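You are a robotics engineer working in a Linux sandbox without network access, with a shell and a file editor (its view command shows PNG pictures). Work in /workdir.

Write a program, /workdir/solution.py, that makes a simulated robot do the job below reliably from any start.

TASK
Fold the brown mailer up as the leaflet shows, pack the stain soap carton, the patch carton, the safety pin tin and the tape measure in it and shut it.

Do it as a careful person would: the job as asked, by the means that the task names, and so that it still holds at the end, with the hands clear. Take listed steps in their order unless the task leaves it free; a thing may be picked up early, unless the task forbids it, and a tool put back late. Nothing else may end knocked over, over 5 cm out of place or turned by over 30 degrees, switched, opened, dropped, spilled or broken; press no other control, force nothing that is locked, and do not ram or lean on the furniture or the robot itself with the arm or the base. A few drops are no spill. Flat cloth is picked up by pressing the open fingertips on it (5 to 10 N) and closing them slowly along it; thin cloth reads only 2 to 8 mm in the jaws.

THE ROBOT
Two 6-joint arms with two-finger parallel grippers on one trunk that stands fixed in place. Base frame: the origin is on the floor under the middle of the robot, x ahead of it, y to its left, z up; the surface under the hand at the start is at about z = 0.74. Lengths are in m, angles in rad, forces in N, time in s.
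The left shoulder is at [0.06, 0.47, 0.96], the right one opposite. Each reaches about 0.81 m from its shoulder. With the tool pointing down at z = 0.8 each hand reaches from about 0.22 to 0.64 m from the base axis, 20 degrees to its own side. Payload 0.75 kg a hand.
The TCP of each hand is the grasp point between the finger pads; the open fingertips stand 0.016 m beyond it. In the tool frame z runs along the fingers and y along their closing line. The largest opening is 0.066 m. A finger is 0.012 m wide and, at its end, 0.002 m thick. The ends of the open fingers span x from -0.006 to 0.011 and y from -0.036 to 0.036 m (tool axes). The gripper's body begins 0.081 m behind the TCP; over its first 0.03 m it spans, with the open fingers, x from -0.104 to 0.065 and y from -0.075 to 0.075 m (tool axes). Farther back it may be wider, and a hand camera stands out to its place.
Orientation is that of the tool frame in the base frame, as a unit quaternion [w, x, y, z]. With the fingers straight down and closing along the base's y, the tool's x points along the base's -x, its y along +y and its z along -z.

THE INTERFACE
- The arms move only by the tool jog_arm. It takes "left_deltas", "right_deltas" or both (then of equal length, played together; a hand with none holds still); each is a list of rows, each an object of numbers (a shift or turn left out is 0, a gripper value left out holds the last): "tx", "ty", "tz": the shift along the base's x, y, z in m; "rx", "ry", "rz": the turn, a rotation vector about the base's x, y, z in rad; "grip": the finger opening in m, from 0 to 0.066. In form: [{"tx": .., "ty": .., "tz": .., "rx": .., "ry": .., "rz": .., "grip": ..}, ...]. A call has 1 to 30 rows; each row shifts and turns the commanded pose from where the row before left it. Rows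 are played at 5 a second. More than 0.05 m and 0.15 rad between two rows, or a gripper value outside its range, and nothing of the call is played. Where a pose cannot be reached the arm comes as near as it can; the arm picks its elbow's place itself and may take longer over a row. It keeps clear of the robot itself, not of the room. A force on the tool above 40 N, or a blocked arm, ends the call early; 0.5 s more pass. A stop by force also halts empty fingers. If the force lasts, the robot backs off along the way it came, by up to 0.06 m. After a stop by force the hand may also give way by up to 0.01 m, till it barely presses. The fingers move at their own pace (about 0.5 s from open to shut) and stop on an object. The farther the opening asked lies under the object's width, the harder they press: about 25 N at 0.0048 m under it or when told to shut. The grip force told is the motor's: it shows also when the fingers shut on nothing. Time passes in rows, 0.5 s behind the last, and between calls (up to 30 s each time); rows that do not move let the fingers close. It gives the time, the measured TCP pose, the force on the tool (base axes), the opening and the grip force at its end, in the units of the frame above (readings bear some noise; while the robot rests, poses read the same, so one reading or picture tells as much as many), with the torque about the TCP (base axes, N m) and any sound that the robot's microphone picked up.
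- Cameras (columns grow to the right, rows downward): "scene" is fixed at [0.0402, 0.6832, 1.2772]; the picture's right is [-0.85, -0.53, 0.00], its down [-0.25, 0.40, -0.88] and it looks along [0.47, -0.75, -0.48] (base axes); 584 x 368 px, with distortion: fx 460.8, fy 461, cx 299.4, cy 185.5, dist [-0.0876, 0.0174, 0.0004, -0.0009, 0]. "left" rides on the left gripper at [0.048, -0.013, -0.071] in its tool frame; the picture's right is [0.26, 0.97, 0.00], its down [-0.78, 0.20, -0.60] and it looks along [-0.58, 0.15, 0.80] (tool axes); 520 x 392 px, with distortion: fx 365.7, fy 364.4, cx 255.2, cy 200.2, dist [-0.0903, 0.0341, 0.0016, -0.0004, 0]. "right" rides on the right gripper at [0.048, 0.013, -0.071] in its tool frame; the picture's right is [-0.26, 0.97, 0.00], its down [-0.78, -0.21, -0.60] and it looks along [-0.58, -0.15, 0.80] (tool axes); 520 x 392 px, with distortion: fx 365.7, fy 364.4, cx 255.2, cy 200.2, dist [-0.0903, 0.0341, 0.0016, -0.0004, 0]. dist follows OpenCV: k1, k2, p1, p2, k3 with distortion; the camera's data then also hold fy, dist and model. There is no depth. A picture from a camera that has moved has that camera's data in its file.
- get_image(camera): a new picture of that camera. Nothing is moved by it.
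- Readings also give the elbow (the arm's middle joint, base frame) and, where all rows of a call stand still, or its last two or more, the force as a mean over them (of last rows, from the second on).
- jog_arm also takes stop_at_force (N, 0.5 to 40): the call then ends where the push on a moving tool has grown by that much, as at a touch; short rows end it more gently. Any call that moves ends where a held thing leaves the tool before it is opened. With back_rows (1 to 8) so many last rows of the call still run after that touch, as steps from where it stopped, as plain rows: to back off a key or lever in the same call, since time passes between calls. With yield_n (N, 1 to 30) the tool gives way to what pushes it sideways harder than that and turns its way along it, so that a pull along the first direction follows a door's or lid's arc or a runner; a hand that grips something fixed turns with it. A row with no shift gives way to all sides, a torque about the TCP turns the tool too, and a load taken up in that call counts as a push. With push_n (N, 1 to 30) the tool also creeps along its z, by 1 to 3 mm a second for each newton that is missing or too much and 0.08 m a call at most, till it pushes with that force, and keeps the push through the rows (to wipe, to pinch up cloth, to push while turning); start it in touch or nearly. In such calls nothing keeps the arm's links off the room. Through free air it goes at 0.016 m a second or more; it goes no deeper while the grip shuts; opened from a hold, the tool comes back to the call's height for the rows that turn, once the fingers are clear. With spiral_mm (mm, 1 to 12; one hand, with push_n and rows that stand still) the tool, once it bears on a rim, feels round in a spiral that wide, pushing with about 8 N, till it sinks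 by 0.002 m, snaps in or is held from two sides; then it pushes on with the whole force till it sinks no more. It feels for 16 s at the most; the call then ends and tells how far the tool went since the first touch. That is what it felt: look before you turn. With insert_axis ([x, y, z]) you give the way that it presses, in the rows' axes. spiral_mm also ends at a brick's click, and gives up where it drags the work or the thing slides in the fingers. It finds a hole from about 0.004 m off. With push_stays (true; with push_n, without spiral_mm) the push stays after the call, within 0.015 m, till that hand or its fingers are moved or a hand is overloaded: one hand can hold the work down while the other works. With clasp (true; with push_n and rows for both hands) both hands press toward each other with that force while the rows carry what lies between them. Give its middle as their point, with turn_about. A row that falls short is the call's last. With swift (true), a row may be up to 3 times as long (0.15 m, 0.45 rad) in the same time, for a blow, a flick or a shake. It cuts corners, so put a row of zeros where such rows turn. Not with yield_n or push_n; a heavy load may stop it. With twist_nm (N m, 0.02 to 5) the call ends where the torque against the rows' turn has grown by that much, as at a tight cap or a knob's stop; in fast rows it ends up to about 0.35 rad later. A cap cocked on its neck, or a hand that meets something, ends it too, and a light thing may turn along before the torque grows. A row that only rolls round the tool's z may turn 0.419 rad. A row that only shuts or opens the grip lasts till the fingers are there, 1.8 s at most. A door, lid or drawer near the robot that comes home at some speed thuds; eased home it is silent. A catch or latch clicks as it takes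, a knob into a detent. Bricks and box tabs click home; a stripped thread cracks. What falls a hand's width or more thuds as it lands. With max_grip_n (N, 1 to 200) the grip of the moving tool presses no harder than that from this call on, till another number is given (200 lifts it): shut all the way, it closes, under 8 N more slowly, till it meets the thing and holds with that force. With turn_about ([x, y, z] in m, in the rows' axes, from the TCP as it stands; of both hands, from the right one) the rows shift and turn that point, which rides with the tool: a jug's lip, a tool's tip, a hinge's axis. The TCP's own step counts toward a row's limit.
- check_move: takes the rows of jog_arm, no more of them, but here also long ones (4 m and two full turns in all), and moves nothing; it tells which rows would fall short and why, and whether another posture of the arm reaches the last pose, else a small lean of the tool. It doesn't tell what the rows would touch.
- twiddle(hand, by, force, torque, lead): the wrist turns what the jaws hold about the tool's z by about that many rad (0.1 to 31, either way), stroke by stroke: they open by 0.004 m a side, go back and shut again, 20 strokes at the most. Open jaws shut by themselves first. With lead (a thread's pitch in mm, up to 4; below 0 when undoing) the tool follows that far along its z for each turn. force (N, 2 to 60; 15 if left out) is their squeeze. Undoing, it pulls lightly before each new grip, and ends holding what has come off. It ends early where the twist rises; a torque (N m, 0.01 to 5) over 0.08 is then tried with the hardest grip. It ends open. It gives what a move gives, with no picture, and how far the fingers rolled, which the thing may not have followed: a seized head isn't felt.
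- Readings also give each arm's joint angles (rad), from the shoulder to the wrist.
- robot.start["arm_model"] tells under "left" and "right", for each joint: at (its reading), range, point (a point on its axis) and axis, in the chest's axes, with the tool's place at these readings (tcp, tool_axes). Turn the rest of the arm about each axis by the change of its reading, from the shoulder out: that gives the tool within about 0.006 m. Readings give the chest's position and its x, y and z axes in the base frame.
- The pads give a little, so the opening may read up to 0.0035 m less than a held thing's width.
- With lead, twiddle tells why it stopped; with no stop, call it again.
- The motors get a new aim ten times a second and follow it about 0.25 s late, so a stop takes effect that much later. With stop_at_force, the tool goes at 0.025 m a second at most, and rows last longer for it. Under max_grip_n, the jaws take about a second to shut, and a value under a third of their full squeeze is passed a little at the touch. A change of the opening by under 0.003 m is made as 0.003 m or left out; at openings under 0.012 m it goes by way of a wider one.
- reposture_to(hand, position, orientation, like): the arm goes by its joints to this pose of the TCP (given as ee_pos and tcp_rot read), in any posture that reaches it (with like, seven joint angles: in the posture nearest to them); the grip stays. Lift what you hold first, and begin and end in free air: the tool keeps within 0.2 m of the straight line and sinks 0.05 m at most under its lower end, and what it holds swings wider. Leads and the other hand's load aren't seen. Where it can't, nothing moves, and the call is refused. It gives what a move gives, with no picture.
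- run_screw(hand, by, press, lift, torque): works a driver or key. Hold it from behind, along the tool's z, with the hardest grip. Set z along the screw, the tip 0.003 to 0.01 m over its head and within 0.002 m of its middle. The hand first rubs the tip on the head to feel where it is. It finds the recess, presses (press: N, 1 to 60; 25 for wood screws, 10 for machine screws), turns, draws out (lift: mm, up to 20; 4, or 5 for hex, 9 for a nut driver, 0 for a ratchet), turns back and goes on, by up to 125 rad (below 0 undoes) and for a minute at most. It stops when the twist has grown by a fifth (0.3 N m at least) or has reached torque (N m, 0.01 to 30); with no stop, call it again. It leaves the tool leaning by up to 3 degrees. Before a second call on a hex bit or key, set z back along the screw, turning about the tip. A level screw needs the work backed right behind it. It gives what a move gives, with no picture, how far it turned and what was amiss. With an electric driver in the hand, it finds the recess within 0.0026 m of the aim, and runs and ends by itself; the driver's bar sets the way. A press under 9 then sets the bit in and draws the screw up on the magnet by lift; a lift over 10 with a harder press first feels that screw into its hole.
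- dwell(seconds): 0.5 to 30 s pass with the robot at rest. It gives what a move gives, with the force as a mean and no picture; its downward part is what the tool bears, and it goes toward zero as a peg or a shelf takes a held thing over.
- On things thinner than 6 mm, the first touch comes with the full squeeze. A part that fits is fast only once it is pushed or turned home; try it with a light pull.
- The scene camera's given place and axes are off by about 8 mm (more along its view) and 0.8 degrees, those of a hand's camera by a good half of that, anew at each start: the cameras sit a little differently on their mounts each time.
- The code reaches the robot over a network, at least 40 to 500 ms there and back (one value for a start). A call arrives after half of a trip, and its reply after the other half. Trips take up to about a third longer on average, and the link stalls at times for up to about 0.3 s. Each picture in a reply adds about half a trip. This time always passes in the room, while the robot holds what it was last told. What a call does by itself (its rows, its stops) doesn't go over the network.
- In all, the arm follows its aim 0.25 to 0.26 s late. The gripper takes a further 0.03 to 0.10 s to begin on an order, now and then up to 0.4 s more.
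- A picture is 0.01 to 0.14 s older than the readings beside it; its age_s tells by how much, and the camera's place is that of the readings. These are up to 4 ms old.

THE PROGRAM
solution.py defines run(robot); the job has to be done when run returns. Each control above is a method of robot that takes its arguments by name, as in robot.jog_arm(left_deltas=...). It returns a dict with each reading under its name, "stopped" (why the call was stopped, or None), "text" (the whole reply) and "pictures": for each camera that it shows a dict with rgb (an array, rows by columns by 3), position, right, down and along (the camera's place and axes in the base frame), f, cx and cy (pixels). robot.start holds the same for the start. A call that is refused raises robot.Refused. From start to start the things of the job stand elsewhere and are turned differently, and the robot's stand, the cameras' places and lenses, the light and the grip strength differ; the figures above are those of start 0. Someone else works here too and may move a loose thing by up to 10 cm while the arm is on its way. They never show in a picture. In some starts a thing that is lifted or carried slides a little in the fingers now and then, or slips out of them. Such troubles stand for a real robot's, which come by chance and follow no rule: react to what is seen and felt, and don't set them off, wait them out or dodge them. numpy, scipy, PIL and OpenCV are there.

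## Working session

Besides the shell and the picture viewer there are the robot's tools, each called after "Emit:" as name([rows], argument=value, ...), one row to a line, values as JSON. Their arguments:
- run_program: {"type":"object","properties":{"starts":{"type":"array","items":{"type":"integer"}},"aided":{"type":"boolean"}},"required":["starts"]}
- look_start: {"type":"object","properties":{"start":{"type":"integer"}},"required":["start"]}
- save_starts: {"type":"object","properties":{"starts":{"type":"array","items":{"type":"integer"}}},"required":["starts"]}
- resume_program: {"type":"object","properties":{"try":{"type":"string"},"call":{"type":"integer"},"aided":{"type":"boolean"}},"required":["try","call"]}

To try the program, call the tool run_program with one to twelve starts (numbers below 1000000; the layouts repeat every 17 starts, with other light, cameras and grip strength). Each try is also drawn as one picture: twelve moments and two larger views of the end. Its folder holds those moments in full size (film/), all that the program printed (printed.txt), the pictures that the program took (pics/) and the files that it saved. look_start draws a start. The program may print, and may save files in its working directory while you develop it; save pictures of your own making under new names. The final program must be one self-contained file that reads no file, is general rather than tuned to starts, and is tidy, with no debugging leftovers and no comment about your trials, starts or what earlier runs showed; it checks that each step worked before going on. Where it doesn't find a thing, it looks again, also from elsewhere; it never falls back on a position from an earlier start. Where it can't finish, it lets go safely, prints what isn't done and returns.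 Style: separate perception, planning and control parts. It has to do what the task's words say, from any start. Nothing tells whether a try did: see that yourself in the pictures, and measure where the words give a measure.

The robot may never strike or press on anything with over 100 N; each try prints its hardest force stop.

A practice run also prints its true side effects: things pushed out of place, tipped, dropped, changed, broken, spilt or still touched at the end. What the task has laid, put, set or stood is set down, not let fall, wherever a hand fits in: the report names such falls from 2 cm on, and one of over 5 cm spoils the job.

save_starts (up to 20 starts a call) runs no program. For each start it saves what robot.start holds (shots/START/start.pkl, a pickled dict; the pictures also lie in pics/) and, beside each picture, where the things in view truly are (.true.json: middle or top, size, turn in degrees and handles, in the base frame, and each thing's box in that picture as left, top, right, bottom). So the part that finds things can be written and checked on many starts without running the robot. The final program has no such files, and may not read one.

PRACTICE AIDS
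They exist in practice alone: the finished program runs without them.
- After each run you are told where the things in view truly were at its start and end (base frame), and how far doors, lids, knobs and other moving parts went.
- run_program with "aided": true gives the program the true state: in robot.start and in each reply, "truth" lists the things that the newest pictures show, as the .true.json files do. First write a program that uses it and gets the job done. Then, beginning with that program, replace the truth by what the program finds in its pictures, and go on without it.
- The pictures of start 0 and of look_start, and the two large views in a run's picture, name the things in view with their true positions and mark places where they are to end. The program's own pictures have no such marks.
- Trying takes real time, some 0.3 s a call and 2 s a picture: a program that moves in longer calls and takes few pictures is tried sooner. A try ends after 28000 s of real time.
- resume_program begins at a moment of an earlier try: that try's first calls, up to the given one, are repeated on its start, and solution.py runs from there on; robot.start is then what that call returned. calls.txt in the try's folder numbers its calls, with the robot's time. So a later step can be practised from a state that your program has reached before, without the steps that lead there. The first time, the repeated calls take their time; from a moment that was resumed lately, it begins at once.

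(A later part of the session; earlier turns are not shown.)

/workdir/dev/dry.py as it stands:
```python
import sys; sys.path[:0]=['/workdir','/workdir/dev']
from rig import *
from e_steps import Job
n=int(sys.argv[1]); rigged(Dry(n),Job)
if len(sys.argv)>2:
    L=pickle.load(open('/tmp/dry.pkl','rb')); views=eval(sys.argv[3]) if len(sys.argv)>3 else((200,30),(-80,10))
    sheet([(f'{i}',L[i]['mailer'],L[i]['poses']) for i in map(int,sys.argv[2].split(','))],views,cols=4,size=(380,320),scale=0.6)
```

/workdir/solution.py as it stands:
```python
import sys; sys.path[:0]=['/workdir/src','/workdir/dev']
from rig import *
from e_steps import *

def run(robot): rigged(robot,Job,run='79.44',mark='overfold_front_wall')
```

```bash
cd /workdir && python dev/dry.py 3 | tail -2; wc -l src/*.py; cat dev/make.py; cat dev/stub.py
```

```text
The mailer is folded, packed and shut.
done
  252 src/a_geometry.py
  434 src/b_perception.py
  227 src/c_control.py
  218 src/d_skills.py
  660 src/e_steps.py
 1791 total
import re,glob
parts=[re.sub(r'^from \w+ import \*\n+','',open(f).read()).strip('\n') for f in sorted(glob.glob('/workdir/src/*.py'))]
open('/workdir/solution.py','w').write('\n\n\n'.join(parts)+'\n')
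import sys
open('/workdir/solution.py','w').write(f'''import sys; sys.path[:0]=['/workdir/src','/workdir/dev']
from rig import *
from e_steps import *
{open(sys.argv[2]).read() if len(sys.argv)>2 else ""}
def run(robot): rigged(robot,Job{","+sys.argv[1] if len(sys.argv)>1 and sys.argv[1] else ""})
''')
```

```bash
cd /workdir && cat src/a_geometry.py src/c_control.py
```

```text
"""Folds the brown mailer, packs the four goods into it and shuts it."""
import contextlib
import copy
import functools

import cv2
import numpy as np
from scipy.optimize import least_squares
from scipy.spatial.transform import Rotation

# =====================================================================================================
# Geometry: the arms and the mailer. Lengths are in mm, the mailer's angles in degrees.
# =====================================================================================================

DEG = np.pi / 180
TABLE = 740.0
BEAM_FRONT, BEAM_TOP = 180.0, 833.0
UP = np.array([0.0, 0.0, 1.0])
HANDS = ("left", "right")
SIDE = {"left": 1, "right": -1}


def sin(degrees):
    return np.sin(degrees * DEG)


def cos(degrees):
    return np.cos(degrees * DEG)


def wrapped(radians):
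    return (radians + np.pi) % (2 * np.pi) - np.pi


def unit(vector):
    vector = np.asarray(vector, float)
    return vector / np.linalg.norm(vector)


def cross(a, b):
    return np.array([a[1] * b[2] - a[2] * b[1], a[2] * b[0] - a[0] * b[2], a[0] * b[1] - a[1] * b[0]])


def turn(vector):
    """The rotation matrix of a rotation vector (rad)."""
    return cv2.Rodrigues(np.asarray(vector, float))[0]


def turn_of(matrix):
    return Rotation.from_matrix(matrix).as_rotvec()


def heading(degrees):
    return np.array([cos(degrees), sin(degrees), 0.0])


def bearing(vector):
    return np.arctan2(vector[1], vector[0]) / DEG


def tool_axes(pointing, closing):
    z = unit(pointing)
    y = unit(closing - np.dot(closing, z) * z)
    return np.c_[cross(y, z), y, z]


def block(xs, ys, zs):
    return np.array([(x, y, z) for x in xs for y in ys for z in zs], float)


def distance_to(corners, point):
    """How far a point is outside a convex thing, seen from above."""
    return -cv2.pointPolygonTest(cv2.convexHull(corners[:, :2].astype("f4")), (float(point[0]), float(point[1])), True)


def depth_of_overlap(corners, others):
    """How far two convex things reach into each other, seen from above."""
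    ways = np.array([heading(angle) for angle in range(0, 360, 10)])
    return ((corners @ ways.T).max(0) - (others @ ways.T).min(0)).min()


def fingertip(opening=0.0, finger=0):
    """The end of the finger on the tool's +y (1) or -y (-1) side, or the middle between them (0)."""
    return np.array([3.2, finger * opening / 2, 16.0])


def hand_parts(opening):
    """The corners of a hand's convex parts in its tool frame: two fingers, rail, body and two cameras."""
    finger = np.vstack([block((-1.7, 8), (0, 2), (16,)), block((-26, 23), (5, 29), (-50,)), block((-17, 17), (4, 31), (-75,))])
    return [(finger + (0, opening / 2, 0)) * (1, side, 1) for side in (-1, 1)] + [
        block((-17, 17), (-75, 75), (-78, -100)), block((-35, 25), (-37, 37), (-81, -230)),
        block((-104, -35), (-22, 22), (-85, -135)), block((17, 62), (-22, 22), (-66, -86))]


class Chain:
    """Kinematics of one arm."""
    UPPER, FORE, HAND = np.array([59.55, 0.0, 300.0]), 300.0, 199.7
    RANGE = np.array([[-3.05, 3.05], [-1.81, 1.22], [0.04, 3.10], [-3.05, 3.05], [-1.83, 2.19], [-3.05, 3.05]])
    FLANGE = np.array([[0.0, 0, 1], [0, 1, 0], [-1, 0, 0]])

    def __init__(self, hand):
        self.sign = -SIDE[hand]
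        self.shoulder = np.array([60.0, 470.0 * SIDE[hand], 960.0])

    def links(self, q):
        """The TCP, the tool's axes, and each joint's axis and a point on it."""
        s = self.sign
        waist = turn([0, 0, s * q[0]])
        elbow = self.shoulder + waist @ turn([0, q[1], 0]) @ self.UPPER
        fore = waist @ turn([0, q[1] + q[2] - np.pi / 2, 0])
        wrist = elbow + self.FORE * fore[:, 0]
        rolled = fore @ turn([s * q[3], 0, 0])
        bent = rolled @ turn([0, q[4], 0])
        axes = np.array([s * UP, waist[:, 1], waist[:, 1], s * fore[:, 0], rolled[:, 1], s * bent[:, 0]])
        points = np.array([self.shoulder, self.shoulder, elbow, wrist, wrist, wrist])
        return wrist + self.HAND * bent[:, 0], bent @ turn([s * q[5], 0, 0]) @ self.FLANGE, axes, points

    def pose(self, q):
        return self.links(q)[:2]

    def joints(self, place, axes):
        """The joint angles for a pose, or None where the arm is too short."""
        wrist = place - self.HAND * axes[:, 2] - self.shoulder
        upper, offset = np.linalg.norm(self.UPPER), np.arctan2(self.UPPER[0], self.UPPER[2])
        bend = (wrist @ wrist - upper ** 2 - self.FORE ** 2) / (2 * upper * self.FORE)
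        if abs(bend) > 1:
            return None
        bend, waist = np.arccos(bend), np.arctan2(wrist[1], wrist[0])
        lift = np.arctan2(np.hypot(*wrist[:2]), wrist[2])
        lift -= np.arctan2(self.FORE * np.sin(bend), upper + self.FORE * np.cos(bend))
        m = (turn([0, 0, waist]) @ turn([0, lift + bend - np.pi / 2, 0])).T @ axes @ self.FLANGE.T
        return np.array([self.sign * waist, lift - offset, bend + offset, self.sign * np.arctan2(m[1, 0], -m[2, 0]),
                         np.arccos(np.clip(m[0, 0], -1, 1)), self.sign * np.arctan2(m[0, 1], m[0, 2])])


CARD = 3.0
WALL_U, WALL_HEIGHT = 66.5, 62.8
LID_U, TUCK_U = 129.3, 259.3
EAR_V, OUTER_V, TOP_V, INNER_V, WING_V = 100.0, 103.3, 166.3, 173.1, 92.0


def mailer_panels():
    """name: (parent, a point of the crease, the crease's axis, the outline), all in the flat blank's frame:
    u towards the lid, v to the left, w up. Parents come before their children."""
    def both(half):
        return half + [(u, -v) for u, v in half[::-1]]

    panels = {
        "base": (None, (0, 0), (0, 0), both([(-WALL_U, OUTER_V), (WALL_U, OUTER_V)])),
        "front": ("base", (-WALL_U, 0), (0, 1),
                  both([(-118.3, 0.1), (-121.5, 7.8), (-LID_U, 11), (-LID_U, EAR_V), (-WALL_U, EAR_V)])),
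        "back": ("base", (WALL_U, 0), (0, -1), both([(WALL_U, EAR_V), (LID_U, EAR_V)])),
        "lid": ("back", (LID_U, 0), (0, -1), both([(LID_U, WING_V), (TUCK_U, WING_V)])),
        "tuck": ("lid", (TUCK_U, 0), (0, -1),
                 both([(TUCK_U, 87.3), (294.8, 87.3), (304.9, 84.4), (312.6, 76.5), (315.3, 66.5)])),
    }
    ear = [(69, EAR_V), (69, 158), (71, 160.8), (111, 160.8), (124.4, 136.3), (127, EAR_V)]
    tabs = [(u, v) for a, b in ((-45, -24), (24, 45)) for u, v in ((a, 232.4), (a + 1, 234.2), (b - 1, 234.2), (b, 232.4))]
    flaps = {
        "front ear": ("front", EAR_V, [(-u, v) for u, v in ear[::-1]]),
        "back ear": ("back", EAR_V, ear),
        "outer": ("base", OUTER_V, [(-67, OUTER_V), (-67, TOP_V), (67, TOP_V), (67, OUTER_V)]),
        "top": ("{} outer", TOP_V, [(-63.3, TOP_V), (-63, INNER_V), (63, INNER_V), (63.3, TOP_V)]),
        "inner": ("{} top", INNER_V, [(-63, INNER_V), (-60.3, 232.4), *tabs, (60.3, 232.4), (63, INNER_V)]),
        "wing": ("lid", WING_V, [(131.7, WING_V), (133.1, 102.7), (141.2, 115.5), (150.9, 124.4), (161.2, 132.4),
                                 (186.6, 147), (235.3, 147), (253.7, WING_V)]),
    }
    for side, s in SIDE.items():
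        for name, (parent, crease, outline) in flaps.items():
            panels[f"{side} {name}"] = (parent.format(side), (0, s * crease), (s, 0), [(u, s * v) for u, v in outline[::s]])
    return {name: (parent, np.array([*point, CARD / 2]), np.array([*axis, 0.0]), np.array(outline, float))
            for name, (parent, point, axis, outline) in panels.items()}


PANELS = mailer_panels()
CREASES = list(PANELS)[1:]


class Mailer:
    """Where the mailer is on the table and how far each of its creases is folded."""

    def __init__(self, x, y, yaw, folds=None):
        self.origin, self.yaw = np.array([x, y, TABLE], float), float(yaw)
        self.folds = {name: 0.0 for name in CREASES} | (folds or {})

    @property
    def state(self):
        return np.r_[self.origin[:2], self.yaw, [self.folds[name] for name in CREASES]]

    @staticmethod
    def of(state):
        return Mailer(*state[:3], dict(zip(CREASES, state[3:])))

    def but(self, folds):
        return Mailer(*self.origin[:2], self.yaw, self.folds | folds)

    @property
    def axes(self):
        return turn(UP * self.yaw * DEG)

    def at(self, u, v, w=0.0):
        return self.origin + self.axes @ (u, v, w)

    def along(self, u, v, w=0.0):
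        return self.axes @ (u, v, w)

    def local(self, place):
        return (place - self.origin) @ self.axes

    def frames(self):
        """For each panel, the turn and shift that take a point of the flat blank to where it is now."""
        frames = {"base": (self.axes, self.origin)}
        for name in CREASES:
            parent, point, axis, _ = PANELS[name]
            axes, origin = frames[parent]
            folded = axes @ turn(axis * self.folds[name] * DEG)
            frames[name] = (folded, origin + axes @ point - folded @ point)
        return frames

    def on(self, panel, u, v, w=CARD / 2):
        axes, origin = self.frames()[panel]
        return origin + axes @ (u, v, w)


# Length, width and height of the goods.
GOODS = {"patch carton": (80, 46, 17), "stain soap carton": (72, 44, 19), "safety pin tin": (50, 50, 18), "tape measure": (50, 50, 17)}
BOARD = TABLE + 8


class Good:
    """One of the goods, lying flat: the middle of its underside and the heading of its length."""

    def __init__(self, name, place, yaw):
        self.name, self.place, self.yaw = name, np.asarray(place, float), yaw
        self.length, self.width, self.height = GOODS[name]
        self.is_carton = "carton" in name

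    def placed(self, points):
        return self.place + (points * (self.length / 2, self.width / 2, self.height)) @ turn(UP * self.yaw * DEG).T

    def corners(self):
        return self.placed(block((-1, 1), (-1, 1), (0, 1)) if self.is_carton else DRUM)

    def white_half(self):
        return self.placed(np.array([(-1, -1, 1), (1, -1, 1), (1, -0.08, 1), (-1, -0.08, 1)]))

    def with_paint_at(self, place):
        """The same good, shifted so that the middle of the paint on its top is at a place."""
        return Good(self.name, self.place + place - self.placed(np.array([0, 0.46 * self.is_carton, 1])), self.yaw)


DRUM = np.array([heading(angle) * (1 - 0.06 * level) + level * UP for angle in range(0, 360, 12) for level in (0, 1)])
from b_perception import *


# =====================================================================================================
# Control: soft, sagging joints are steered by a model of their give and friction.
# =====================================================================================================

OPEN = 66.0
STILL = {"tx": 0.0}
HAND_CORNERS = np.vstack(hand_parts(OPEN))
FINGER_ENDS = HAND_CORNERS[:, 2] > 0
# How far each joint may fall short of an aim (rad).
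LEEWAY = np.array([0.06, 0.06, 0.06, 0.06, 0.06, 0.25])


def off_beam(points):
    """How far points keep from the beam that the arms stand on."""
    return np.maximum(points[..., 0] - BEAM_FRONT, points[..., 2] - BEAM_TOP).min()


class Trouble(Exception):
    """A step could not be done."""


class Aim:
    """A pose for a hand: a point of its fingers (in tool axes) at a place, with the force that it is to exert."""

    def __init__(self, place, axes, tip=(0, 0, 0), grip=None, push=(0, 0, 0), pace=None, twist=None, by_joints=False, leaning=False):
        self.place, self.axes, self.tip = place - axes @ tip, axes, np.asarray(tip, float)
        self.grip, self.push = grip, np.asarray(push, float)
        self.pace, self.twist, self.by_joints, self.leaning = pace, twist, by_joints, leaning

    def drawn_back(self, distance, by_joints=True):
        """The same aim, further back along the fingers."""
        return Aim(self.place - distance * self.axes[:, 2], self.axes, grip=self.grip, by_joints=by_joints)


class Grip:
    """The hand stands still until its fingers have reached an opening or met something."""

    def __init__(self, opening):
        self.opening = opening


class Arm:
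    SAG = np.array([0.0027, 0.0027, 0.0033, 0.0135, 0.0072, 0.0135])
    GIVE = np.array([0.009, 0.0042, 0.0048, 0.035, 0.013, 0.035])
    FRICTION = np.array([0.0051, 0.0012, 0.004, 0.0022, 0.002, 0.005])
    FRICTION_PER_LOAD = np.array([0, 0.0015, 0.0008, 0.0015, 0.0015, 0])

    def __init__(self, hand, reply):
        self.hand, self.chain = hand, Chain(hand)
        self.errors = np.zeros(18)
        self.read(reply)
        self.anchor()

    def read(self, reply):
        w, x, y, z = reply[self.hand + "_tcp_rot"]
        self.q = np.array(reply[self.hand + "_joint angles"])[[0, 1, 3, 4, 5, 6]]
        solved = self.chain.joints(1000 * np.array(reply[self.hand + "_ee_pos"]), Rotation.from_quat([x, y, z, w]).as_matrix())
        if solved is not None and np.abs(solved - self.q).max() < 0.01:
            self.q = (self.q + solved) / 2
        self.force = np.array(reply.get(self.hand + "_mean force", reply[self.hand + "_wrist_force"]))
        self.moment = np.array(reply[self.hand + "_moment"])
        self.opening, self.squeeze = 1000 * reply[self.hand + "_opening"], reply[self.hand + "_grasp_force"]

    def anchor(self):
        """Starts afresh from the measured pose, as the robot does after a stop."""
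        self.slip, self.goal, self.push, self.settled = np.zeros(6), self.q.copy(), np.zeros(3), 0
        self.command = self.chain.pose(self.servo(self.q))

    def load(self, q):
        """The joint torques (N m) from the arm's weight."""
        _, tool, axes, points = self.chain.links(q)
        shoulder, elbow, wrist = points[0], points[2], points[3]
        masses = ((0.79, shoulder + 0.69 * (elbow - shoulder), 2), (0.32, elbow + 0.35 * (wrist - elbow), 3),
                  (0.41, elbow + 0.84 * (wrist - elbow), 4), (0.12, wrist + 46 * tool[:, 2], 5),
                  (0.6, wrist + 110 * tool[:, 2] - 15 * tool[:, 0], 6))
        moments = np.zeros((6, 3))
        for mass, centre, joints in masses:
            moments[:joints, :2] += 9.81 * mass * (centre - points[:joints])[:, 1::-1] * (-1, 1)
        return (moments * axes).sum(1) / 1000

    def servo(self, q, push=np.zeros(3), tip=np.zeros(3)):
        """The joint angles to ask for, so that the arm stands at q and pushes with a point of its fingers."""
        place, tool, axes, points = self.chain.links(q)
        load, effort = self.load(q), (np.cross(place + tool @ tip - points, push) * axes).sum(1) / 1000
        friction = self.slip * (self.FRICTION + self.FRICTION_PER_LOAD * np.abs(load - effort))
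        return q - self.SAG * load + self.GIVE * effort + friction

    def pose(self, q=None, errors=None):
        """The true pose of the TCP. errors: joint offsets, shift and turn of the arm's foot, and the joints' flex."""
        q, errors = self.q if q is None else q, self.errors if errors is None else errors
        place, axes = self.chain.pose(q + errors[:6] + errors[12:18] * self.load(q))
        foot = turn(errors[9:12])
        return self.chain.shoulder + errors[6:9] + foot @ (place - self.chain.shoulder), foot @ axes

    def where(self, tip):
        place, axes = self.pose()
        return place + axes @ tip

    def readings_for(self, place, axes, margin=-LEEWAY):
        """The joint readings at a true pose. They have to keep a margin from the joints' ends. Where the hand's roll
        lies just beyond its end, it is not taken the long way round."""
        foot, (low, high) = turn(self.errors[9:12]), Chain.RANGE.T
        q = self.chain.joints(self.chain.shoulder + (place - self.errors[6:9] - self.chain.shoulder) @ foot, foot.T @ axes)
        if q is not None:
            q = q - self.errors[:6]
            q = q - self.errors[12:18] * self.load(q)
            near = self.goal[5] + wrapped(q[5] - self.goal[5])
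            q[5] = near if abs(near) < high[5] + 0.4 else wrapped(q[5])
            if np.all((q > low + margin) & (q < high - margin)):
                return np.clip(q, low, high)
        raise Trouble(f"the {self.hand} hand cannot reach {np.round(place)}")

    def stretch(self, aim):
        """How far the wrist is from the shoulder at an aim."""
        return np.linalg.norm(aim.place - Chain.HAND * aim.axes[:, 2] - self.chain.shoulder)

    def pinches(self):
        """Whether the fingers are shut on card."""
        return 0.8 < self.opening < 12

    def reaches(self, aim):
        try:
            self.readings_for(aim.place, aim.axes, 0.02)
        except Trouble:
            return False
        return self.stretch(aim) < 590

    def arched(self, first, last):
        """The way by joints as a function of its share, with the shoulder lifted in the middle just so far
        that neither the hand nor its fingertips sag, and that it doesn't brush the beam."""
        def corners(q):
            place, axes = self.chain.pose(q)
            return place + HAND_CORNERS @ axes.T

        def way(share):
            return first + share * (last - first) - (0, lift * np.sin(np.pi * share), 0, 0, 0, 0)

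        def clearances(postures):
            points = np.array([corners(q) for q in postures])
            return np.array([points[..., 2].min(), points[:, FINGER_ENDS, 2].min(), min(off_beam(points), 40)])
        least = clearances([first, last]) - 5
        for lift in np.arange(0, 0.31, 0.05):
            if np.all(clearances(map(way, np.arange(0.15, 0.9, 0.1))) > least):
                break
        return way

    def steps(self, aim, pace, twist):
        """How many rows it takes to reach an aim, at pace mm and twist rad a row at most."""
        if isinstance(aim, Grip):
            return 1
        place, axes = self.pose(self.goal)
        joints = np.abs(self.readings_for(aim.place, aim.axes) - self.goal).max() if aim.by_joints else 0
        count = max(np.linalg.norm(aim.place - place) / (aim.pace or pace), np.linalg.norm(aim.push - self.push) / 6,
                    max(np.linalg.norm(turn_of(aim.axes @ axes.T)), joints) / (aim.twist or twist), 1)
        return int(np.ceil(count - 0.02))

    def rows(self, aim, count):
        """The rows of jog_arm that lead to an aim."""
        if isinstance(aim, Grip):
            return self.rows_to(*self.command, aim.opening) + [STILL] * (count - 1)
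        first, last, push, rows = self.goal, self.readings_for(aim.place, aim.axes), self.push, []
        place, axes = self.pose(first)
        shift, swing = aim.place - place, turn_of(aim.axes @ axes.T)
        way = self.arched(first, last) if aim.by_joints else lambda share: self.readings_for(place + share * shift, turn(share * swing) @ axes)
        for share in np.arange(1, count + 1) / count:
            q = way(share)
            if not aim.leaning:
                self.slip = np.clip(self.slip + (q - self.goal) / 0.002, -1, 1)
            self.goal, self.push = q, push + share * (aim.push - push)
            rows += self.rows_to(*self.chain.pose(self.servo(q, self.push, aim.tip)), aim.grip)
        return rows

    def rows_to(self, place, axes, grip):
        step = np.r_[(place - self.command[0]) / 1000, turn_of(axes @ self.command[1].T)]
        count = int(max(np.linalg.norm(step[:3]) / 0.0495, np.linalg.norm(step[3:]) / 0.149)) + 1
        row = dict(zip(("tx", "ty", "tz", "rx", "ry", "rz"), (step / count).round(8).tolist()))
        if grip is not None:
            row["grip"] = float(grip) / 1000
        self.command = place, axes
        return [row] * count

    def settle(self):
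        """In free air the readings tell where the robot's commanded pose really is, and the next move starts from them."""
        self.goal, self.settled = self.q.copy(), self.settled + 1
        gain = max(1 / self.settled, 0.15)
        (place, axes), (seen_place, seen_axes) = self.command, self.chain.pose(self.servo(self.q))
        self.command = place + gain * (seen_place - place), axes @ turn(gain * turn_of(axes.T @ seen_axes))


class Hands:
    def __init__(self, robot):
        self.robot = robot
        self.arms = {hand: Arm(hand, robot.start) for hand in HANDS}

    def __getitem__(self, hand):
        return self.arms[hand]

    def plan(self, aims, pace, twist):
        """The rows for each hand. If any aim is out of reach, the arms' state stays as it was."""
        arms = {hand: copy.copy(self.arms[hand]) for hand in aims}
        rows = {hand: [row for aim in aims[hand] for row in arm.rows(aim, arm.steps(aim, pace, twist))] for hand, arm in arms.items()}
        for hand, arm in arms.items():
            vars(self.arms[hand]).update(vars(arm))
        return rows

    def move(self, aims, pace=45, twist=0.14, wait=0.0, free=(), **options):
        """Leads each hand in aims through its list. free names the hands that end in free air. Gives the
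        text of the replies."""
        rows = self.plan(aims, pace, twist)
        length = max(map(len, rows.values())) + max(round(5 * wait), bool(free))
        rows = {hand: some + [STILL] * (length - len(some)) for hand, some in rows.items()}
        heard = ""
        for first in range(0, length, 30):
            reply = self.robot.jog_arm(**{hand + "_deltas": some[first:first + 30] for hand, some in rows.items()}, **options)
            heard += reply["text"]
            for arm in self.arms.values():
                arm.read(reply)
            if reply["stopped"]:
                for arm in self.arms.values():
                    arm.anchor()
                raise Trouble(reply["stopped"])
        for hand in free:
            self.arms[hand].settle()
        return heard
```

```bash
cd /workdir && cat src/b_perception.py
```

```text
from a_geometry import *


# =====================================================================================================
# Perception: models of the mailer, the fingers and the goods are laid over the pictures' edges.
# =====================================================================================================

CARD_WARMTH, CARD_REDNESS = 0.45, 0.185
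COARSE = 4
CAMERAS = ("scene", "left", "right")


def blurred(image, width):
    return cv2.GaussianBlur(image, (0, 0), width)


def sample(image, pixels):
    pixels = np.atleast_2d(pixels.astype("f4").T).T.reshape(len(pixels), -1, 2)
    return cv2.remap(image, pixels, None, cv2.INTER_LINEAR, borderValue=np.nan).squeeze()


def tints(rgb):
    """log(red / blue) and log(red / green), which hardly change with the light's strength."""
    logs = np.log(rgb + 2)
    return logs[..., 0] - logs[..., 2], logs[..., 0] - logs[..., 1]


def white_balance(picture):
    """The gains that make the table grey, from a picture that shows mostly table and card."""
    rgb = blurred(picture["rgb"].astype("f4"), 2)[::4, ::4]
    warmth, redness = tints(rgb[rgb.mean(2) > 80])
    casts = np.arange(-0.25, 0.21, 0.01)
    cast = max(casts, key=lambda cast: sum(np.exp(-((warmth - cast - step) / 0.04) ** 2).sum() for step in (0, CARD_WARMTH)))
    card = warmth - cast > CARD_WARMTH / 2
    near = np.abs(warmth - cast - CARD_WARMTH * card) < 0.06
    return np.exp([0, np.median((redness - CARD_REDNESS * card)[near]), cast]).astype("f4")


class View:
    """A picture without its lens's distortion, with the camera's place and axes (right, down, along)."""

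    def __init__(self, picture, gains, place, axes, doubt):
        self.focal, self.centre = np.array([picture["f"], picture.get("fy", picture["f"])]), np.array([picture["cx"], picture["cy"]])
        lens = np.vstack([np.c_[np.diag(self.focal), self.centre], UP])
        self.rgb = blurred(cv2.undistort(picture["rgb"], lens, np.array(picture.get("dist", np.zeros(5)))).astype("f4") * gains, 0.8)
        self.place, self.axes, self.doubt = place, axes, np.repeat([doubt[0], doubt[1] * DEG], 3)
        self.shape = self.rgb.shape[:2]
        warmth, redness = tints(blurred(self.rgb, 0.8))
        off = np.hypot((warmth - np.clip(warmth, CARD_WARMTH, 0.62)) / 0.2, (redness - 0.42 * warmth) / 0.075)
        self.card = np.clip(3 - 3 * off, -1, 1)
        self.card[(self.rgb.max(2) < 62) & (self.card < 0.5)] = 0
        self.hidden = np.zeros(self.shape, "f4")
        self.hide([])

    def hide(self, parts):
        """Leaves out what may be covered by these convex parts of the robot."""
        for corners in parts:
            if ((corners - self.place) @ self.axes[:, 2]).min() > 0:
                cv2.fillConvexPoly(self.hidden, cv2.convexHull(self.pixels(corners).astype("i4")), 1)
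        self.hidden = cv2.dilate(self.hidden, np.ones((5, 5), "u1"))
        self.evidence = cv2.resize(self.card * (1 - self.hidden), None, fx=1 / COARSE, fy=1 / COARSE, interpolation=cv2.INTER_AREA)

    def nudged(self, nudge):
        view = copy.copy(self)
        view.place, view.axes = self.place + nudge[:3], turn(nudge[3:]) @ self.axes
        return view

    def pixels(self, points):
        seen = (points - self.place) @ self.axes
        return self.centre + self.focal * seen[..., :2] / np.maximum(seen[..., 2:], 12)

    def silhouette(self, polygons, shrink=1, hull=False):
        mask = np.zeros((self.shape[0] // shrink, self.shape[1] // shrink), "u1")
        corners = np.round(16 * ((self.pixels(np.vstack(polygons)) + 0.5) / shrink - 0.5)).astype("i4")
        for polygon in np.split(corners, np.cumsum([len(polygon) for polygon in polygons[:-1]])):
            cv2.fillPoly(mask, [cv2.convexHull(polygon) if hull else polygon], 1, shift=4)
        return mask

    def across(self, points, tangents, outward):
        """For points on edges: their pixels, the edges' outward normals there, and how many pixels they
        move along those for each mm in space."""
        pixels = self.pixels(points)
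        slopes = np.stack([self.pixels(points + step) - pixels for step in np.eye(3) / 10], 1) * 10
        along = np.einsum("ni,nij->nj", tangents, slopes)
        normals = along[:, ::-1] * (1, -1) / (np.linalg.norm(along, axis=1, keepdims=True) + 1e-9)
        slopes = np.einsum("nij,nj->ni", slopes, normals)
        sign = np.sign((slopes * outward).sum(1, keepdims=True))
        return pixels, sign * normals, sign * slopes

    def edge_offsets(self, signal, pixels, normals, reach, inside=None):
        """How far along each normal the signal falls most steeply; NaN where it doesn't fall."""
        steps = np.arange(-reach - 3, reach + 3.1, 0.5)
        lines = pixels[:, None] + steps[:, None] * normals[:, None]
        values = sample(signal, lines).reshape(len(pixels), -1)
        falls = (values[:, 4:-8] - values[:, 8:-4]) / (values[:, 2:-10] + 25)
        merit = falls * (1 - 0.4 * np.abs(steps[6:-6]) / reach)
        if inside is not None:
            within = sample(inside, lines).reshape(len(pixels), -1)
            merit *= (within[:, :-12] > 0.2) & (within[:, 12:] < 0.1) & (sample(self.hidden, lines[:, 6:-6]).reshape(len(pixels), -1) < 0.5)
        best = np.clip(np.nan_to_num(merit).argmax(1), 1, merit.shape[1] - 2)
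        before, peak, after = np.take_along_axis(values[:, 4:-8] - values[:, 8:-4], best[:, None] + (-1, 0, 1), 1).T
        offsets = steps[6:-6][best] + np.clip(0.25 * (before - after) / np.minimum(before - 2 * peak + after, -1e-6), -0.5, 0.5)
        return np.where(merit[np.arange(len(best)), best] > 0.08, offsets, np.nan)


def climb(score, start, steps, rounds=3):
    """Pattern search for the best score, with steps that are halved from round to round."""
    best, top = np.array(start, float), score(start)
    for moves in np.diag(steps)[np.nonzero(steps)] / 2.0 ** np.arange(rounds)[:, None, None]:
        for _ in range(12):
            before = top
            for move in np.r_[moves, -moves]:
                value = score(best + move)
                if value > top:
                    best, top = best + move, value
            if top == before:
                break
    return best


def refine(views, measure, reaches, start=(), prior=(), doubts=()):
    """Robust Gauss-Newton for a model's state and a nudge of each camera. measure(view, state, reach) gives
    edge points, their offsets and slopes, and the offsets' columns for the state."""
    size, state = len(start), np.r_[start, np.zeros(6 * len(views))]
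    prior, weights = np.r_[prior, state[size:]], np.concatenate([doubts] + [view.doubt for view in views]) ** -2.0
    for reach in reaches:
        matrix, vector = np.diag(weights), weights * (prior - state)
        for first, view in zip(range(size, len(state), 6), views):
            view = view.nudged(state[first:first + 6])
            points, offsets, slopes, columns = measure(view, state[:size], reach)
            rows = np.zeros((len(points), len(state)))
            rows[:, :size], rows[:, first:first + 6] = columns, -np.c_[slopes, np.cross(points - view.place, slopes)]
            rows, offsets = rows[np.isfinite(offsets)], offsets[np.isfinite(offsets)]
            trust = 0.4 / (1 + (offsets / (0.3 * reach)) ** 2)
            matrix, vector = matrix + rows.T @ (trust[:, None] * rows), vector + rows.T @ (trust * offsets)
        state = state + np.linalg.solve(matrix, vector)
    return state[:size], state[size:].reshape(-1, 6), np.linalg.inv(matrix)


# ----- the mailer

def rim_samples():
    """Points along both edges of each panel's rim, with the edge's direction and its two faces' normals."""
    rows, panels = [], []
    for index, (_, _, _, outline) in enumerate(PANELS.values()):
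        sense = np.sign(cv2.contourArea(outline.astype("f4"), True))
        for a, b in zip(outline, np.roll(outline, -1, 0)):
            count, along = int(np.linalg.norm(b - a) / 5), unit(np.r_[b - a, 0])
            for share in (np.arange(count) + 0.5) / max(count, 1):
                rows += [((*(a + share * (b - a)), w), along, sense * cross(along, UP), face * UP) for w, face in ((0, -1), (CARD, 1))]
                panels += [index, index]
    return np.array(rows), np.array(panels)


def swung_by(panel):
    return [] if panel == "base" else [panel] + swung_by(PANELS[panel][0])


RIM, RIM_PANEL = rim_samples()
FARTHEST = np.array([120 if crease.endswith(("tuck", "inner")) else 100 for crease in CREASES])
SWUNG = np.array([[crease in swung_by(panel) for crease in CREASES] for panel in PANELS])


def faces(frames, levels=(CARD / 2,)):
    return [PANELS[name][3] @ axes[:, :2].T + origin + w * axes[:, 2] for name, (axes, origin) in frames.items() for w in levels]


def overlap(views, polygons):
    """How much more card than other things the views show where the polygons would be."""
    return sum(view.evidence[view.silhouette(polygons, COARSE) > 0].sum() for view in views)


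def mailer_edges(view, state, reach):
    """The measure for the mailer: its outline against whatever is not card."""
    mailer = Mailer.of(state)
    frames = mailer.frames()
    axes, origins = (np.array(some) for some in zip(*frames.values()))
    points, tangents, rim, face = np.einsum("nij,nkj->kni", axes[RIM_PANEL], RIM)
    points = points + origins[RIM_PANEL]
    sight = view.place - points
    pixels, normals, slopes = view.across(points, tangents, rim + face)
    covered = view.silhouette(faces(frames, (0, CARD))) + view.hidden
    clear = (sample(covered, pixels + 2.2 * normals) < 0.3) & (sample(covered, pixels + 4 * normals) < 0.3)
    clear &= ((sight * rim).sum(1) * (sight * face).sum(1) < 0) & (sight @ view.axes[:, 2] < -40)
    clear &= np.linalg.norm(np.cross(sight, tangents), axis=1) > 0.25 * np.linalg.norm(sight, axis=1)
    clear &= sample(np.abs(view.card), pixels - 3 * normals) > 0.1
    if not clear.any():
        return np.zeros((0, 3)), np.zeros(0), np.zeros((0, 3)), np.zeros((0, len(state)))
    points, slopes = points[clear], slopes[clear]
    offsets = view.edge_offsets(view.rgb[..., 0] - view.rgb[..., 2], pixels[clear], normals[clear], reach, view.card)
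    hinges = np.array([(frames[name][0] @ PANELS[name][2], frames[name][0] @ PANELS[name][1] + frames[name][1]) for name in CREASES])
    moments = np.cross(points, slopes)
    swings = moments @ hinges[:, 0].T + slopes @ np.cross(hinges[:, 1], hinges[:, 0]).T
    yaw = moments[:, 2] + slopes @ cross(mailer.origin, UP)
    return points, offsets, slopes, np.c_[slopes[:, :2], DEG * yaw, DEG * swings * SWUNG[RIM_PANEL[clear]]]


def agreement(views, nudges, state):
    """How many points of the mailer's outline should show in the views, and the share of them that does."""
    offsets = np.concatenate([mailer_edges(view.nudged(nudge), state, 3)[1] for view, nudge in zip(views, nudges)])
    return len(offsets), np.sum(np.abs(offsets) < 1.5) / max(len(offsets), 1)


def search_table(views, mailer, reach, swing):
    """The best place and turn for the mailer, as it is folded, within a reach and a swing of where it was."""
    polygons = faces(Mailer(0, 0, 0, mailer.folds).frames())
    corners, cuts = np.vstack(polygons), np.cumsum([len(polygon) for polygon in polygons[:-1]])

    def score(pose):
        return overlap(views, np.split(corners @ turn(UP * pose[2] * DEG).T + (*pose[:2], 0), cuts))
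    shifts = np.linspace(-reach, reach, 2 * round(reach / 35) + 1)
    poses = sorted(mailer.state[:3] + block(shifts, shifts, np.linspace(-swing, swing, 2 * round(swing / 15) + 1)), key=score)
    return Mailer(*max((climb(score, pose, (16, 16, 8), 4) for pose in poses[-4:]), key=score), mailer.folds)


def fit_mailer(views, mailer, doubts):
    """The mailer's state that suits both the views and what was expected, its doubts, and the agreement."""
    def score(state):
        return overlap(views, faces(Mailer.of(state).frames())) - 4 * (((state - mailer.state) / doubts) ** 2).sum()
    state = mailer.state
    for index in 3 + np.nonzero(doubts[3:] > 4)[0]:
        folds = np.clip(state[index] + doubts[index] * np.linspace(-3, 3, 13), -15, FARTHEST[index - 3])
        state = max(state + np.outer(folds - state[index], np.eye(len(state))[index]), key=score)
    state = climb(score, state, doubts * (doubts > 2.5), 2)
    state, nudges, spread = refine(views, mailer_edges, (12, 12, 8, 8, 5, 5, 3, 3, 2.5), state, mailer.state, doubts)
    return Mailer.of(state), np.sqrt(np.diag(spread)[:len(state)]), agreement(views, nudges, state)


def refit_mailer(views, mailer, doubts, creases):
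    """As fit_mailer, where some creases may be folded quite otherwise than was thought."""
    doubts = np.maximum(doubts, np.r_[5, 5, 2.5, 28 * np.isin(CREASES, creases)])
    return fit_mailer(views, fit_mailer(views, mailer, doubts)[0], doubts)


def track_mailer(views, mailer, doubts, creases, lost=False):
    """As fit_mailer, but where the outline doesn't agree, other folds of some creases are tried, and other places."""
    def better(other):
        return other if other[2][1] > found[2][1] + 0.1 and np.prod(other[2]) > np.prod(found[2]) else found
    found = refit_mailer(views, mailer, doubts, creases) if lost else fit_mailer(views, mailer, doubts)
    if found[2][1] < 0.78 and not lost:
        found = better(refit_mailer(views, mailer, doubts, creases))
    if found[2][1] < (0.85 if lost else 0.7):
        found = better(refit_mailer(views, search_table(views, mailer, 140 if lost else 105, 30), np.r_[8, 8, 4, doubts[3:]], creases if lost else ()))
    return found


# ----- the goods

# log(red / green) and log(blue / green) of each one's paint, as a complex number.
PAINTS = {"patch carton": -0.45 + 0.46j, "stain soap carton": -0.38 - 0.39j, "safety pin tin": 0.95 - 0.05j, "tape measure": 0.13 - 0.88j}


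def likeness(view, name):
    """1 where a view shows the paint of one of the goods, -1 where it doesn't, 0 where it can't tell."""
    warmth, redness = tints(view.rgb)
    ratio = (redness + 1j * (redness - warmth)) / PAINTS[name]
    like = np.clip(np.minimum((ratio.real - 0.3) / 0.2, (0.33 * ratio.real - np.abs(ratio.imag)) / 0.06), -1, 1)
    return like * (view.rgb.max(2) > np.where(like > 0, 25, 45)) * (1 - view.hidden)


def painted(view, good):
    """The pixels where a good would show its paint: all over, but for the white half of a carton's top."""
    mask = view.silhouette([good.corners()], hull=True)
    return mask & ~view.silhouette([good.white_half()]) if good.is_carton else mask


def shows(view, good):
    """Whether a view shows a good's paint where it should be, even if glare or a finger takes away much of it."""
    shown = likeness(view, good.name)[painted(view, good) > 0]
    return np.sum(shown > 0) > max(0.3 * np.sum(shown != 0), 150)


def paint_patches(view, like, level):
    """The places at a level of those patches of paint that have about the size of a good and are over the table."""
    _, _, stats, middles = cv2.connectedComponentsWithStats(cv2.morphologyEx((like > 0).astype("u1"), cv2.MORPH_CLOSE, np.ones((5, 5), "u1")))
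    for area, middle in zip(stats[1:, cv2.CC_STAT_AREA], middles[1:]):
        ray = view.axes @ np.r_[(middle - view.centre) / view.focal, 1]
        depth = (level - view.place[2]) / min(ray[2], -1e-3)
        place = view.place + depth * ray
        if 500 < area * (depth / view.focal[0]) ** 2 < 5500 and 100 < place[0] < 650 and abs(place[1]) < 650:
            yield place


def find_good(view, name, level, near=False):
    """Where a view shows a good that lies flat at about a level, or None. From near, its size tells its true level."""
    like, swing = likeness(view, name), "carton" in name

    def good(pose):
        return Good(name, pose[:3], pose[3]).with_paint_at(pose[:3])

    def score(pose):
        return cv2.sumElems(like * painted(view, good(pose)))[0]

    def whiteness(pose):
        return cv2.mean(view.rgb.min(2), view.silhouette([good(pose).white_half()]))[0]
    poses = [np.r_[place, yaw] for place in paint_patches(view, like, level + GOODS[name][2]) for yaw in range(0, 360, 15 if swing else 360)]
    if not poses:
        return None
    pose = climb(score, max(poses, key=score), (4, 4, 0, 8 * swing), 2)
    pose = climb(score, max(pose, pose + (0, 0, 0, 180 * swing), key=whiteness), (4, 4, 0, 4 * swing), 3)
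    if near:
        sight = np.r_[(view.place - pose[:3]) / (view.place[2] - pose[2]), 0]
        pose = max((climb(score, pose + rise * sight, (1, 1, 0, 1.5 * swing), 2) for rise in range(-10, 11, 2)), key=score)
    shown, outline = like[painted(view, good(pose)) > 0], cv2.convexHull(view.pixels(good(pose).corners()).astype("f4"))
    whole = np.sum(view.silhouette([good(pose).corners()], hull=True) * (1 - view.hidden)) > 0.75 * cv2.contourArea(outline)
    return good(pose) if whole and np.sum(shown > 0) > 0.5 * len(shown) else None


# ----- calibration

def camera_mount(hand, errors=np.zeros(6)):
    s = SIDE[hand]
    axes = Rotation.from_euler("ZYZ", (165.12 * s, 36.63, -90), degrees=True).as_matrix()
    return np.array([48.0, -12.7 * s, -70.7]) + errors[:3], turn(errors[3:]) @ axes


def stated_pose(picture):
    return 1000 * np.array(picture["position"]), Rotation.from_matrix(np.c_[picture["right"], picture["down"], picture["along"]]).as_matrix()


def locate_camera(view, mailer):
    """Where a camera really is, going by the flat blank: the view from there, the pose's spread, and the agreement."""
    polygons = faces(mailer.frames())
    swing = climb(lambda swing: overlap([view.nudged(np.r_[0, 0, 0, swing])], polygons), np.zeros(3), np.full(3, 2 * DEG))
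    view = view.nudged(np.r_[0, 0, 0, swing])

    def measure(view, _, reach):
        *found, columns = mailer_edges(view, mailer.state, reach)
        return *found, columns[:, :0]
    _, nudges, spread = refine([view], measure, (14, 14, 14, 8, 8, 5, 5, 3, 3, 2, 2))
    return view.nudged(nudges[0]), spread, agreement([view], nudges, mailer.state)


def locate_fingers(hand, pictures, gains):
    """The errors of a hand camera's mount and their spread, from the outline of the wide open fingers."""
    typical = np.percentile([picture["rgb"] for picture in pictures], 70, axis=0).astype("u1")
    view = View(pictures[0] | {"rgb": typical}, gains, *camera_mount(hand), (4, 0.4))
    edges = [((8.1, 35.4, 16), (0.208, 0.408, -1), (1, 0, 0), np.linspace(3, 30, 8)),
             ((8.1, 33, 16), (-1, 0, 0), (0, -1, 0.5), np.linspace(2, 8, 6)),
             ((-1.7, 33, 16), (-0.35, 0.094, -1), (-1, -1, 0), np.linspace(3, 45, 10))]
    points, tangents, outward = np.array([np.array([np.add(corner, step * np.array(along)), along, out]) * (1, side, 1)
                                          for side in (-1, 1) for corner, along, out, steps in edges for step in steps]).transpose(1, 0, 2)
    grey = view.rgb.mean(2)
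    darkness, logs = grey.max() - grey, np.log(grey + 5)

    def contrast(shift):
        pixels, normals, _ = view.nudged(np.r_[shift, 0, 0, 0]).across(points, tangents, outward)
        return np.nansum(np.minimum(sample(logs, pixels + 5 * normals) - sample(logs, pixels - 5 * normals), 0.6))

    def measure(view, _, reach):
        pixels, normals, slopes = view.across(points, tangents, outward)
        return points, view.edge_offsets(darkness, pixels, normals, reach), slopes, np.zeros((len(points), 0))
    shift = np.r_[max(block(*[np.arange(-12, 13, 2)] * 3), key=contrast), 0, 0, 0]
    _, nudges, spread = refine([view.nudged(shift)], measure, (9, 9, 5, 5, 3, 3))
    return shift + nudges[0], spread


class Eyes:
    """The three cameras, placed by the arms' readings and by what the calibration found."""
    BEAM = [block((60, BEAM_FRONT), (y, y + 80), (790, BEAM_TOP)) for y in range(-560, 500, 80)]
    ARM_DOUBTS = np.r_[DEG * np.array([1.5, 1.5, 1.5, 3, 3, 3]), 8, 8, 8, np.full(3, 0.5 * DEG), DEG * np.array([0, 0.2, 0.2, 1.5, 1.5, 1.5])]

    def __init__(self, robot, arms):
        self.robot, self.arms = robot, arms
        self.gains = {camera: white_balance(picture) for camera, picture in robot.start["pictures"].items()}
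        self.forget_calibration()

    def forget_calibration(self):
        self.mounts, self.scene = {hand: np.zeros(6) for hand in HANDS}, stated_pose(self.robot.start["pictures"]["scene"])
        for arm in self.arms.values():
            arm.errors = np.zeros(18)

    def picture(self, camera):
        return self.robot.get_image(camera=camera)["pictures"][camera]

    def readings(self, hand, picture):
        """The joint readings that belong to a picture."""
        (place, axes), (offset, slant) = stated_pose(picture), camera_mount(hand)
        q = self.arms[hand].chain.joints(place - axes @ slant.T @ offset, axes @ slant.T)
        return self.arms[hand].q if q is None else q

    def camera_pose(self, hand, q, errors, mount):
        (place, axes), (offset, slant) = self.arms[hand].pose(q, errors), camera_mount(hand, mount)
        return place + axes @ offset, axes @ slant

    def view(self, camera, doubt, picture=None):
        picture = picture or self.picture(camera)
        if camera == "scene":
            pose = self.scene
        else:
            pose = self.camera_pose(camera, self.readings(camera, picture), self.arms[camera].errors, self.mounts[camera])
        view, parts = View(picture, self.gains[camera], *pose, doubt), list(self.BEAM)
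        for hand, arm in self.arms.items():
            place, axes = arm.pose()
            parts += [place + corners @ axes.T for corners in hand_parts(arm.opening)[:2 if hand == camera else 6]]
        view.hide(parts)
        return view

    def sighting(self, hand, mailer):
        """A picture of the flat blank from a hand, with the camera's pose that it shows."""
        picture = self.picture(hand)
        return picture, *locate_camera(self.view(hand, (15, 4), picture), mailer)

    def calibrate(self, sightings, mailer):
        """Fits the errors of both arms and their cameras' mounts, and the blank's true place, to the sightings."""
        floor, terms = np.diag(np.repeat([0.5, 0.1 * DEG], 3) ** 2), []
        for hand, some in sightings.items():
            good = [(self.readings(hand, picture), view, np.linalg.cholesky(np.linalg.inv(spread + floor)))
                    for picture, view, spread, (count, share) in some if count > 40 and share > 0.7]
            if len(good) < 5:
                return None
            mount, spread = locate_fingers(hand, [picture for picture, *_ in some], self.gains[hand])
            terms.append((hand, good, mount, np.linalg.cholesky(np.linalg.inv(spread))))
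        scales = np.r_[np.tile(np.r_[self.ARM_DOUBTS, 4, 4, 4, np.full(3, 0.4 * DEG)], 2), 50, 50, 10]

        def residuals(x):
            *errors, shift = np.split(x * scales, [24, 48])
            blank, rows = Mailer(*(mailer.state[:3] + shift)), [x]
            back = mailer.axes @ blank.axes.T
            for (hand, good, mount, weights), error in zip(terms, errors):
                rows.append((error[18:] - mount) @ weights)
                for q, view, weights in good:
                    place, axes = self.camera_pose(hand, q, error[:18], error[18:])
                    rows.append(np.r_[mailer.at(*blank.local(place)) - view.place, turn_of(back @ axes @ view.axes.T)] @ weights)
            return np.concatenate(rows)
        rough = least_squares(residuals, np.zeros(len(scales)), loss="soft_l1", f_scale=2, max_nfev=15)
        fine = least_squares(residuals, rough.x, loss="cauchy", f_scale=2.5, max_nfev=10)
        *errors, shift = np.split(fine.x * scales, [24, 48])
        for hand, error in zip(sightings, errors):
            self.arms[hand].errors, self.mounts[hand] = error[:18], error[18:]
        blank = Mailer(*(mailer.state[:3] + shift))
        view = locate_camera(self.view("scene", (10, 1)), blank)[0]
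        self.scene = view.place, view.axes
        return blank
```

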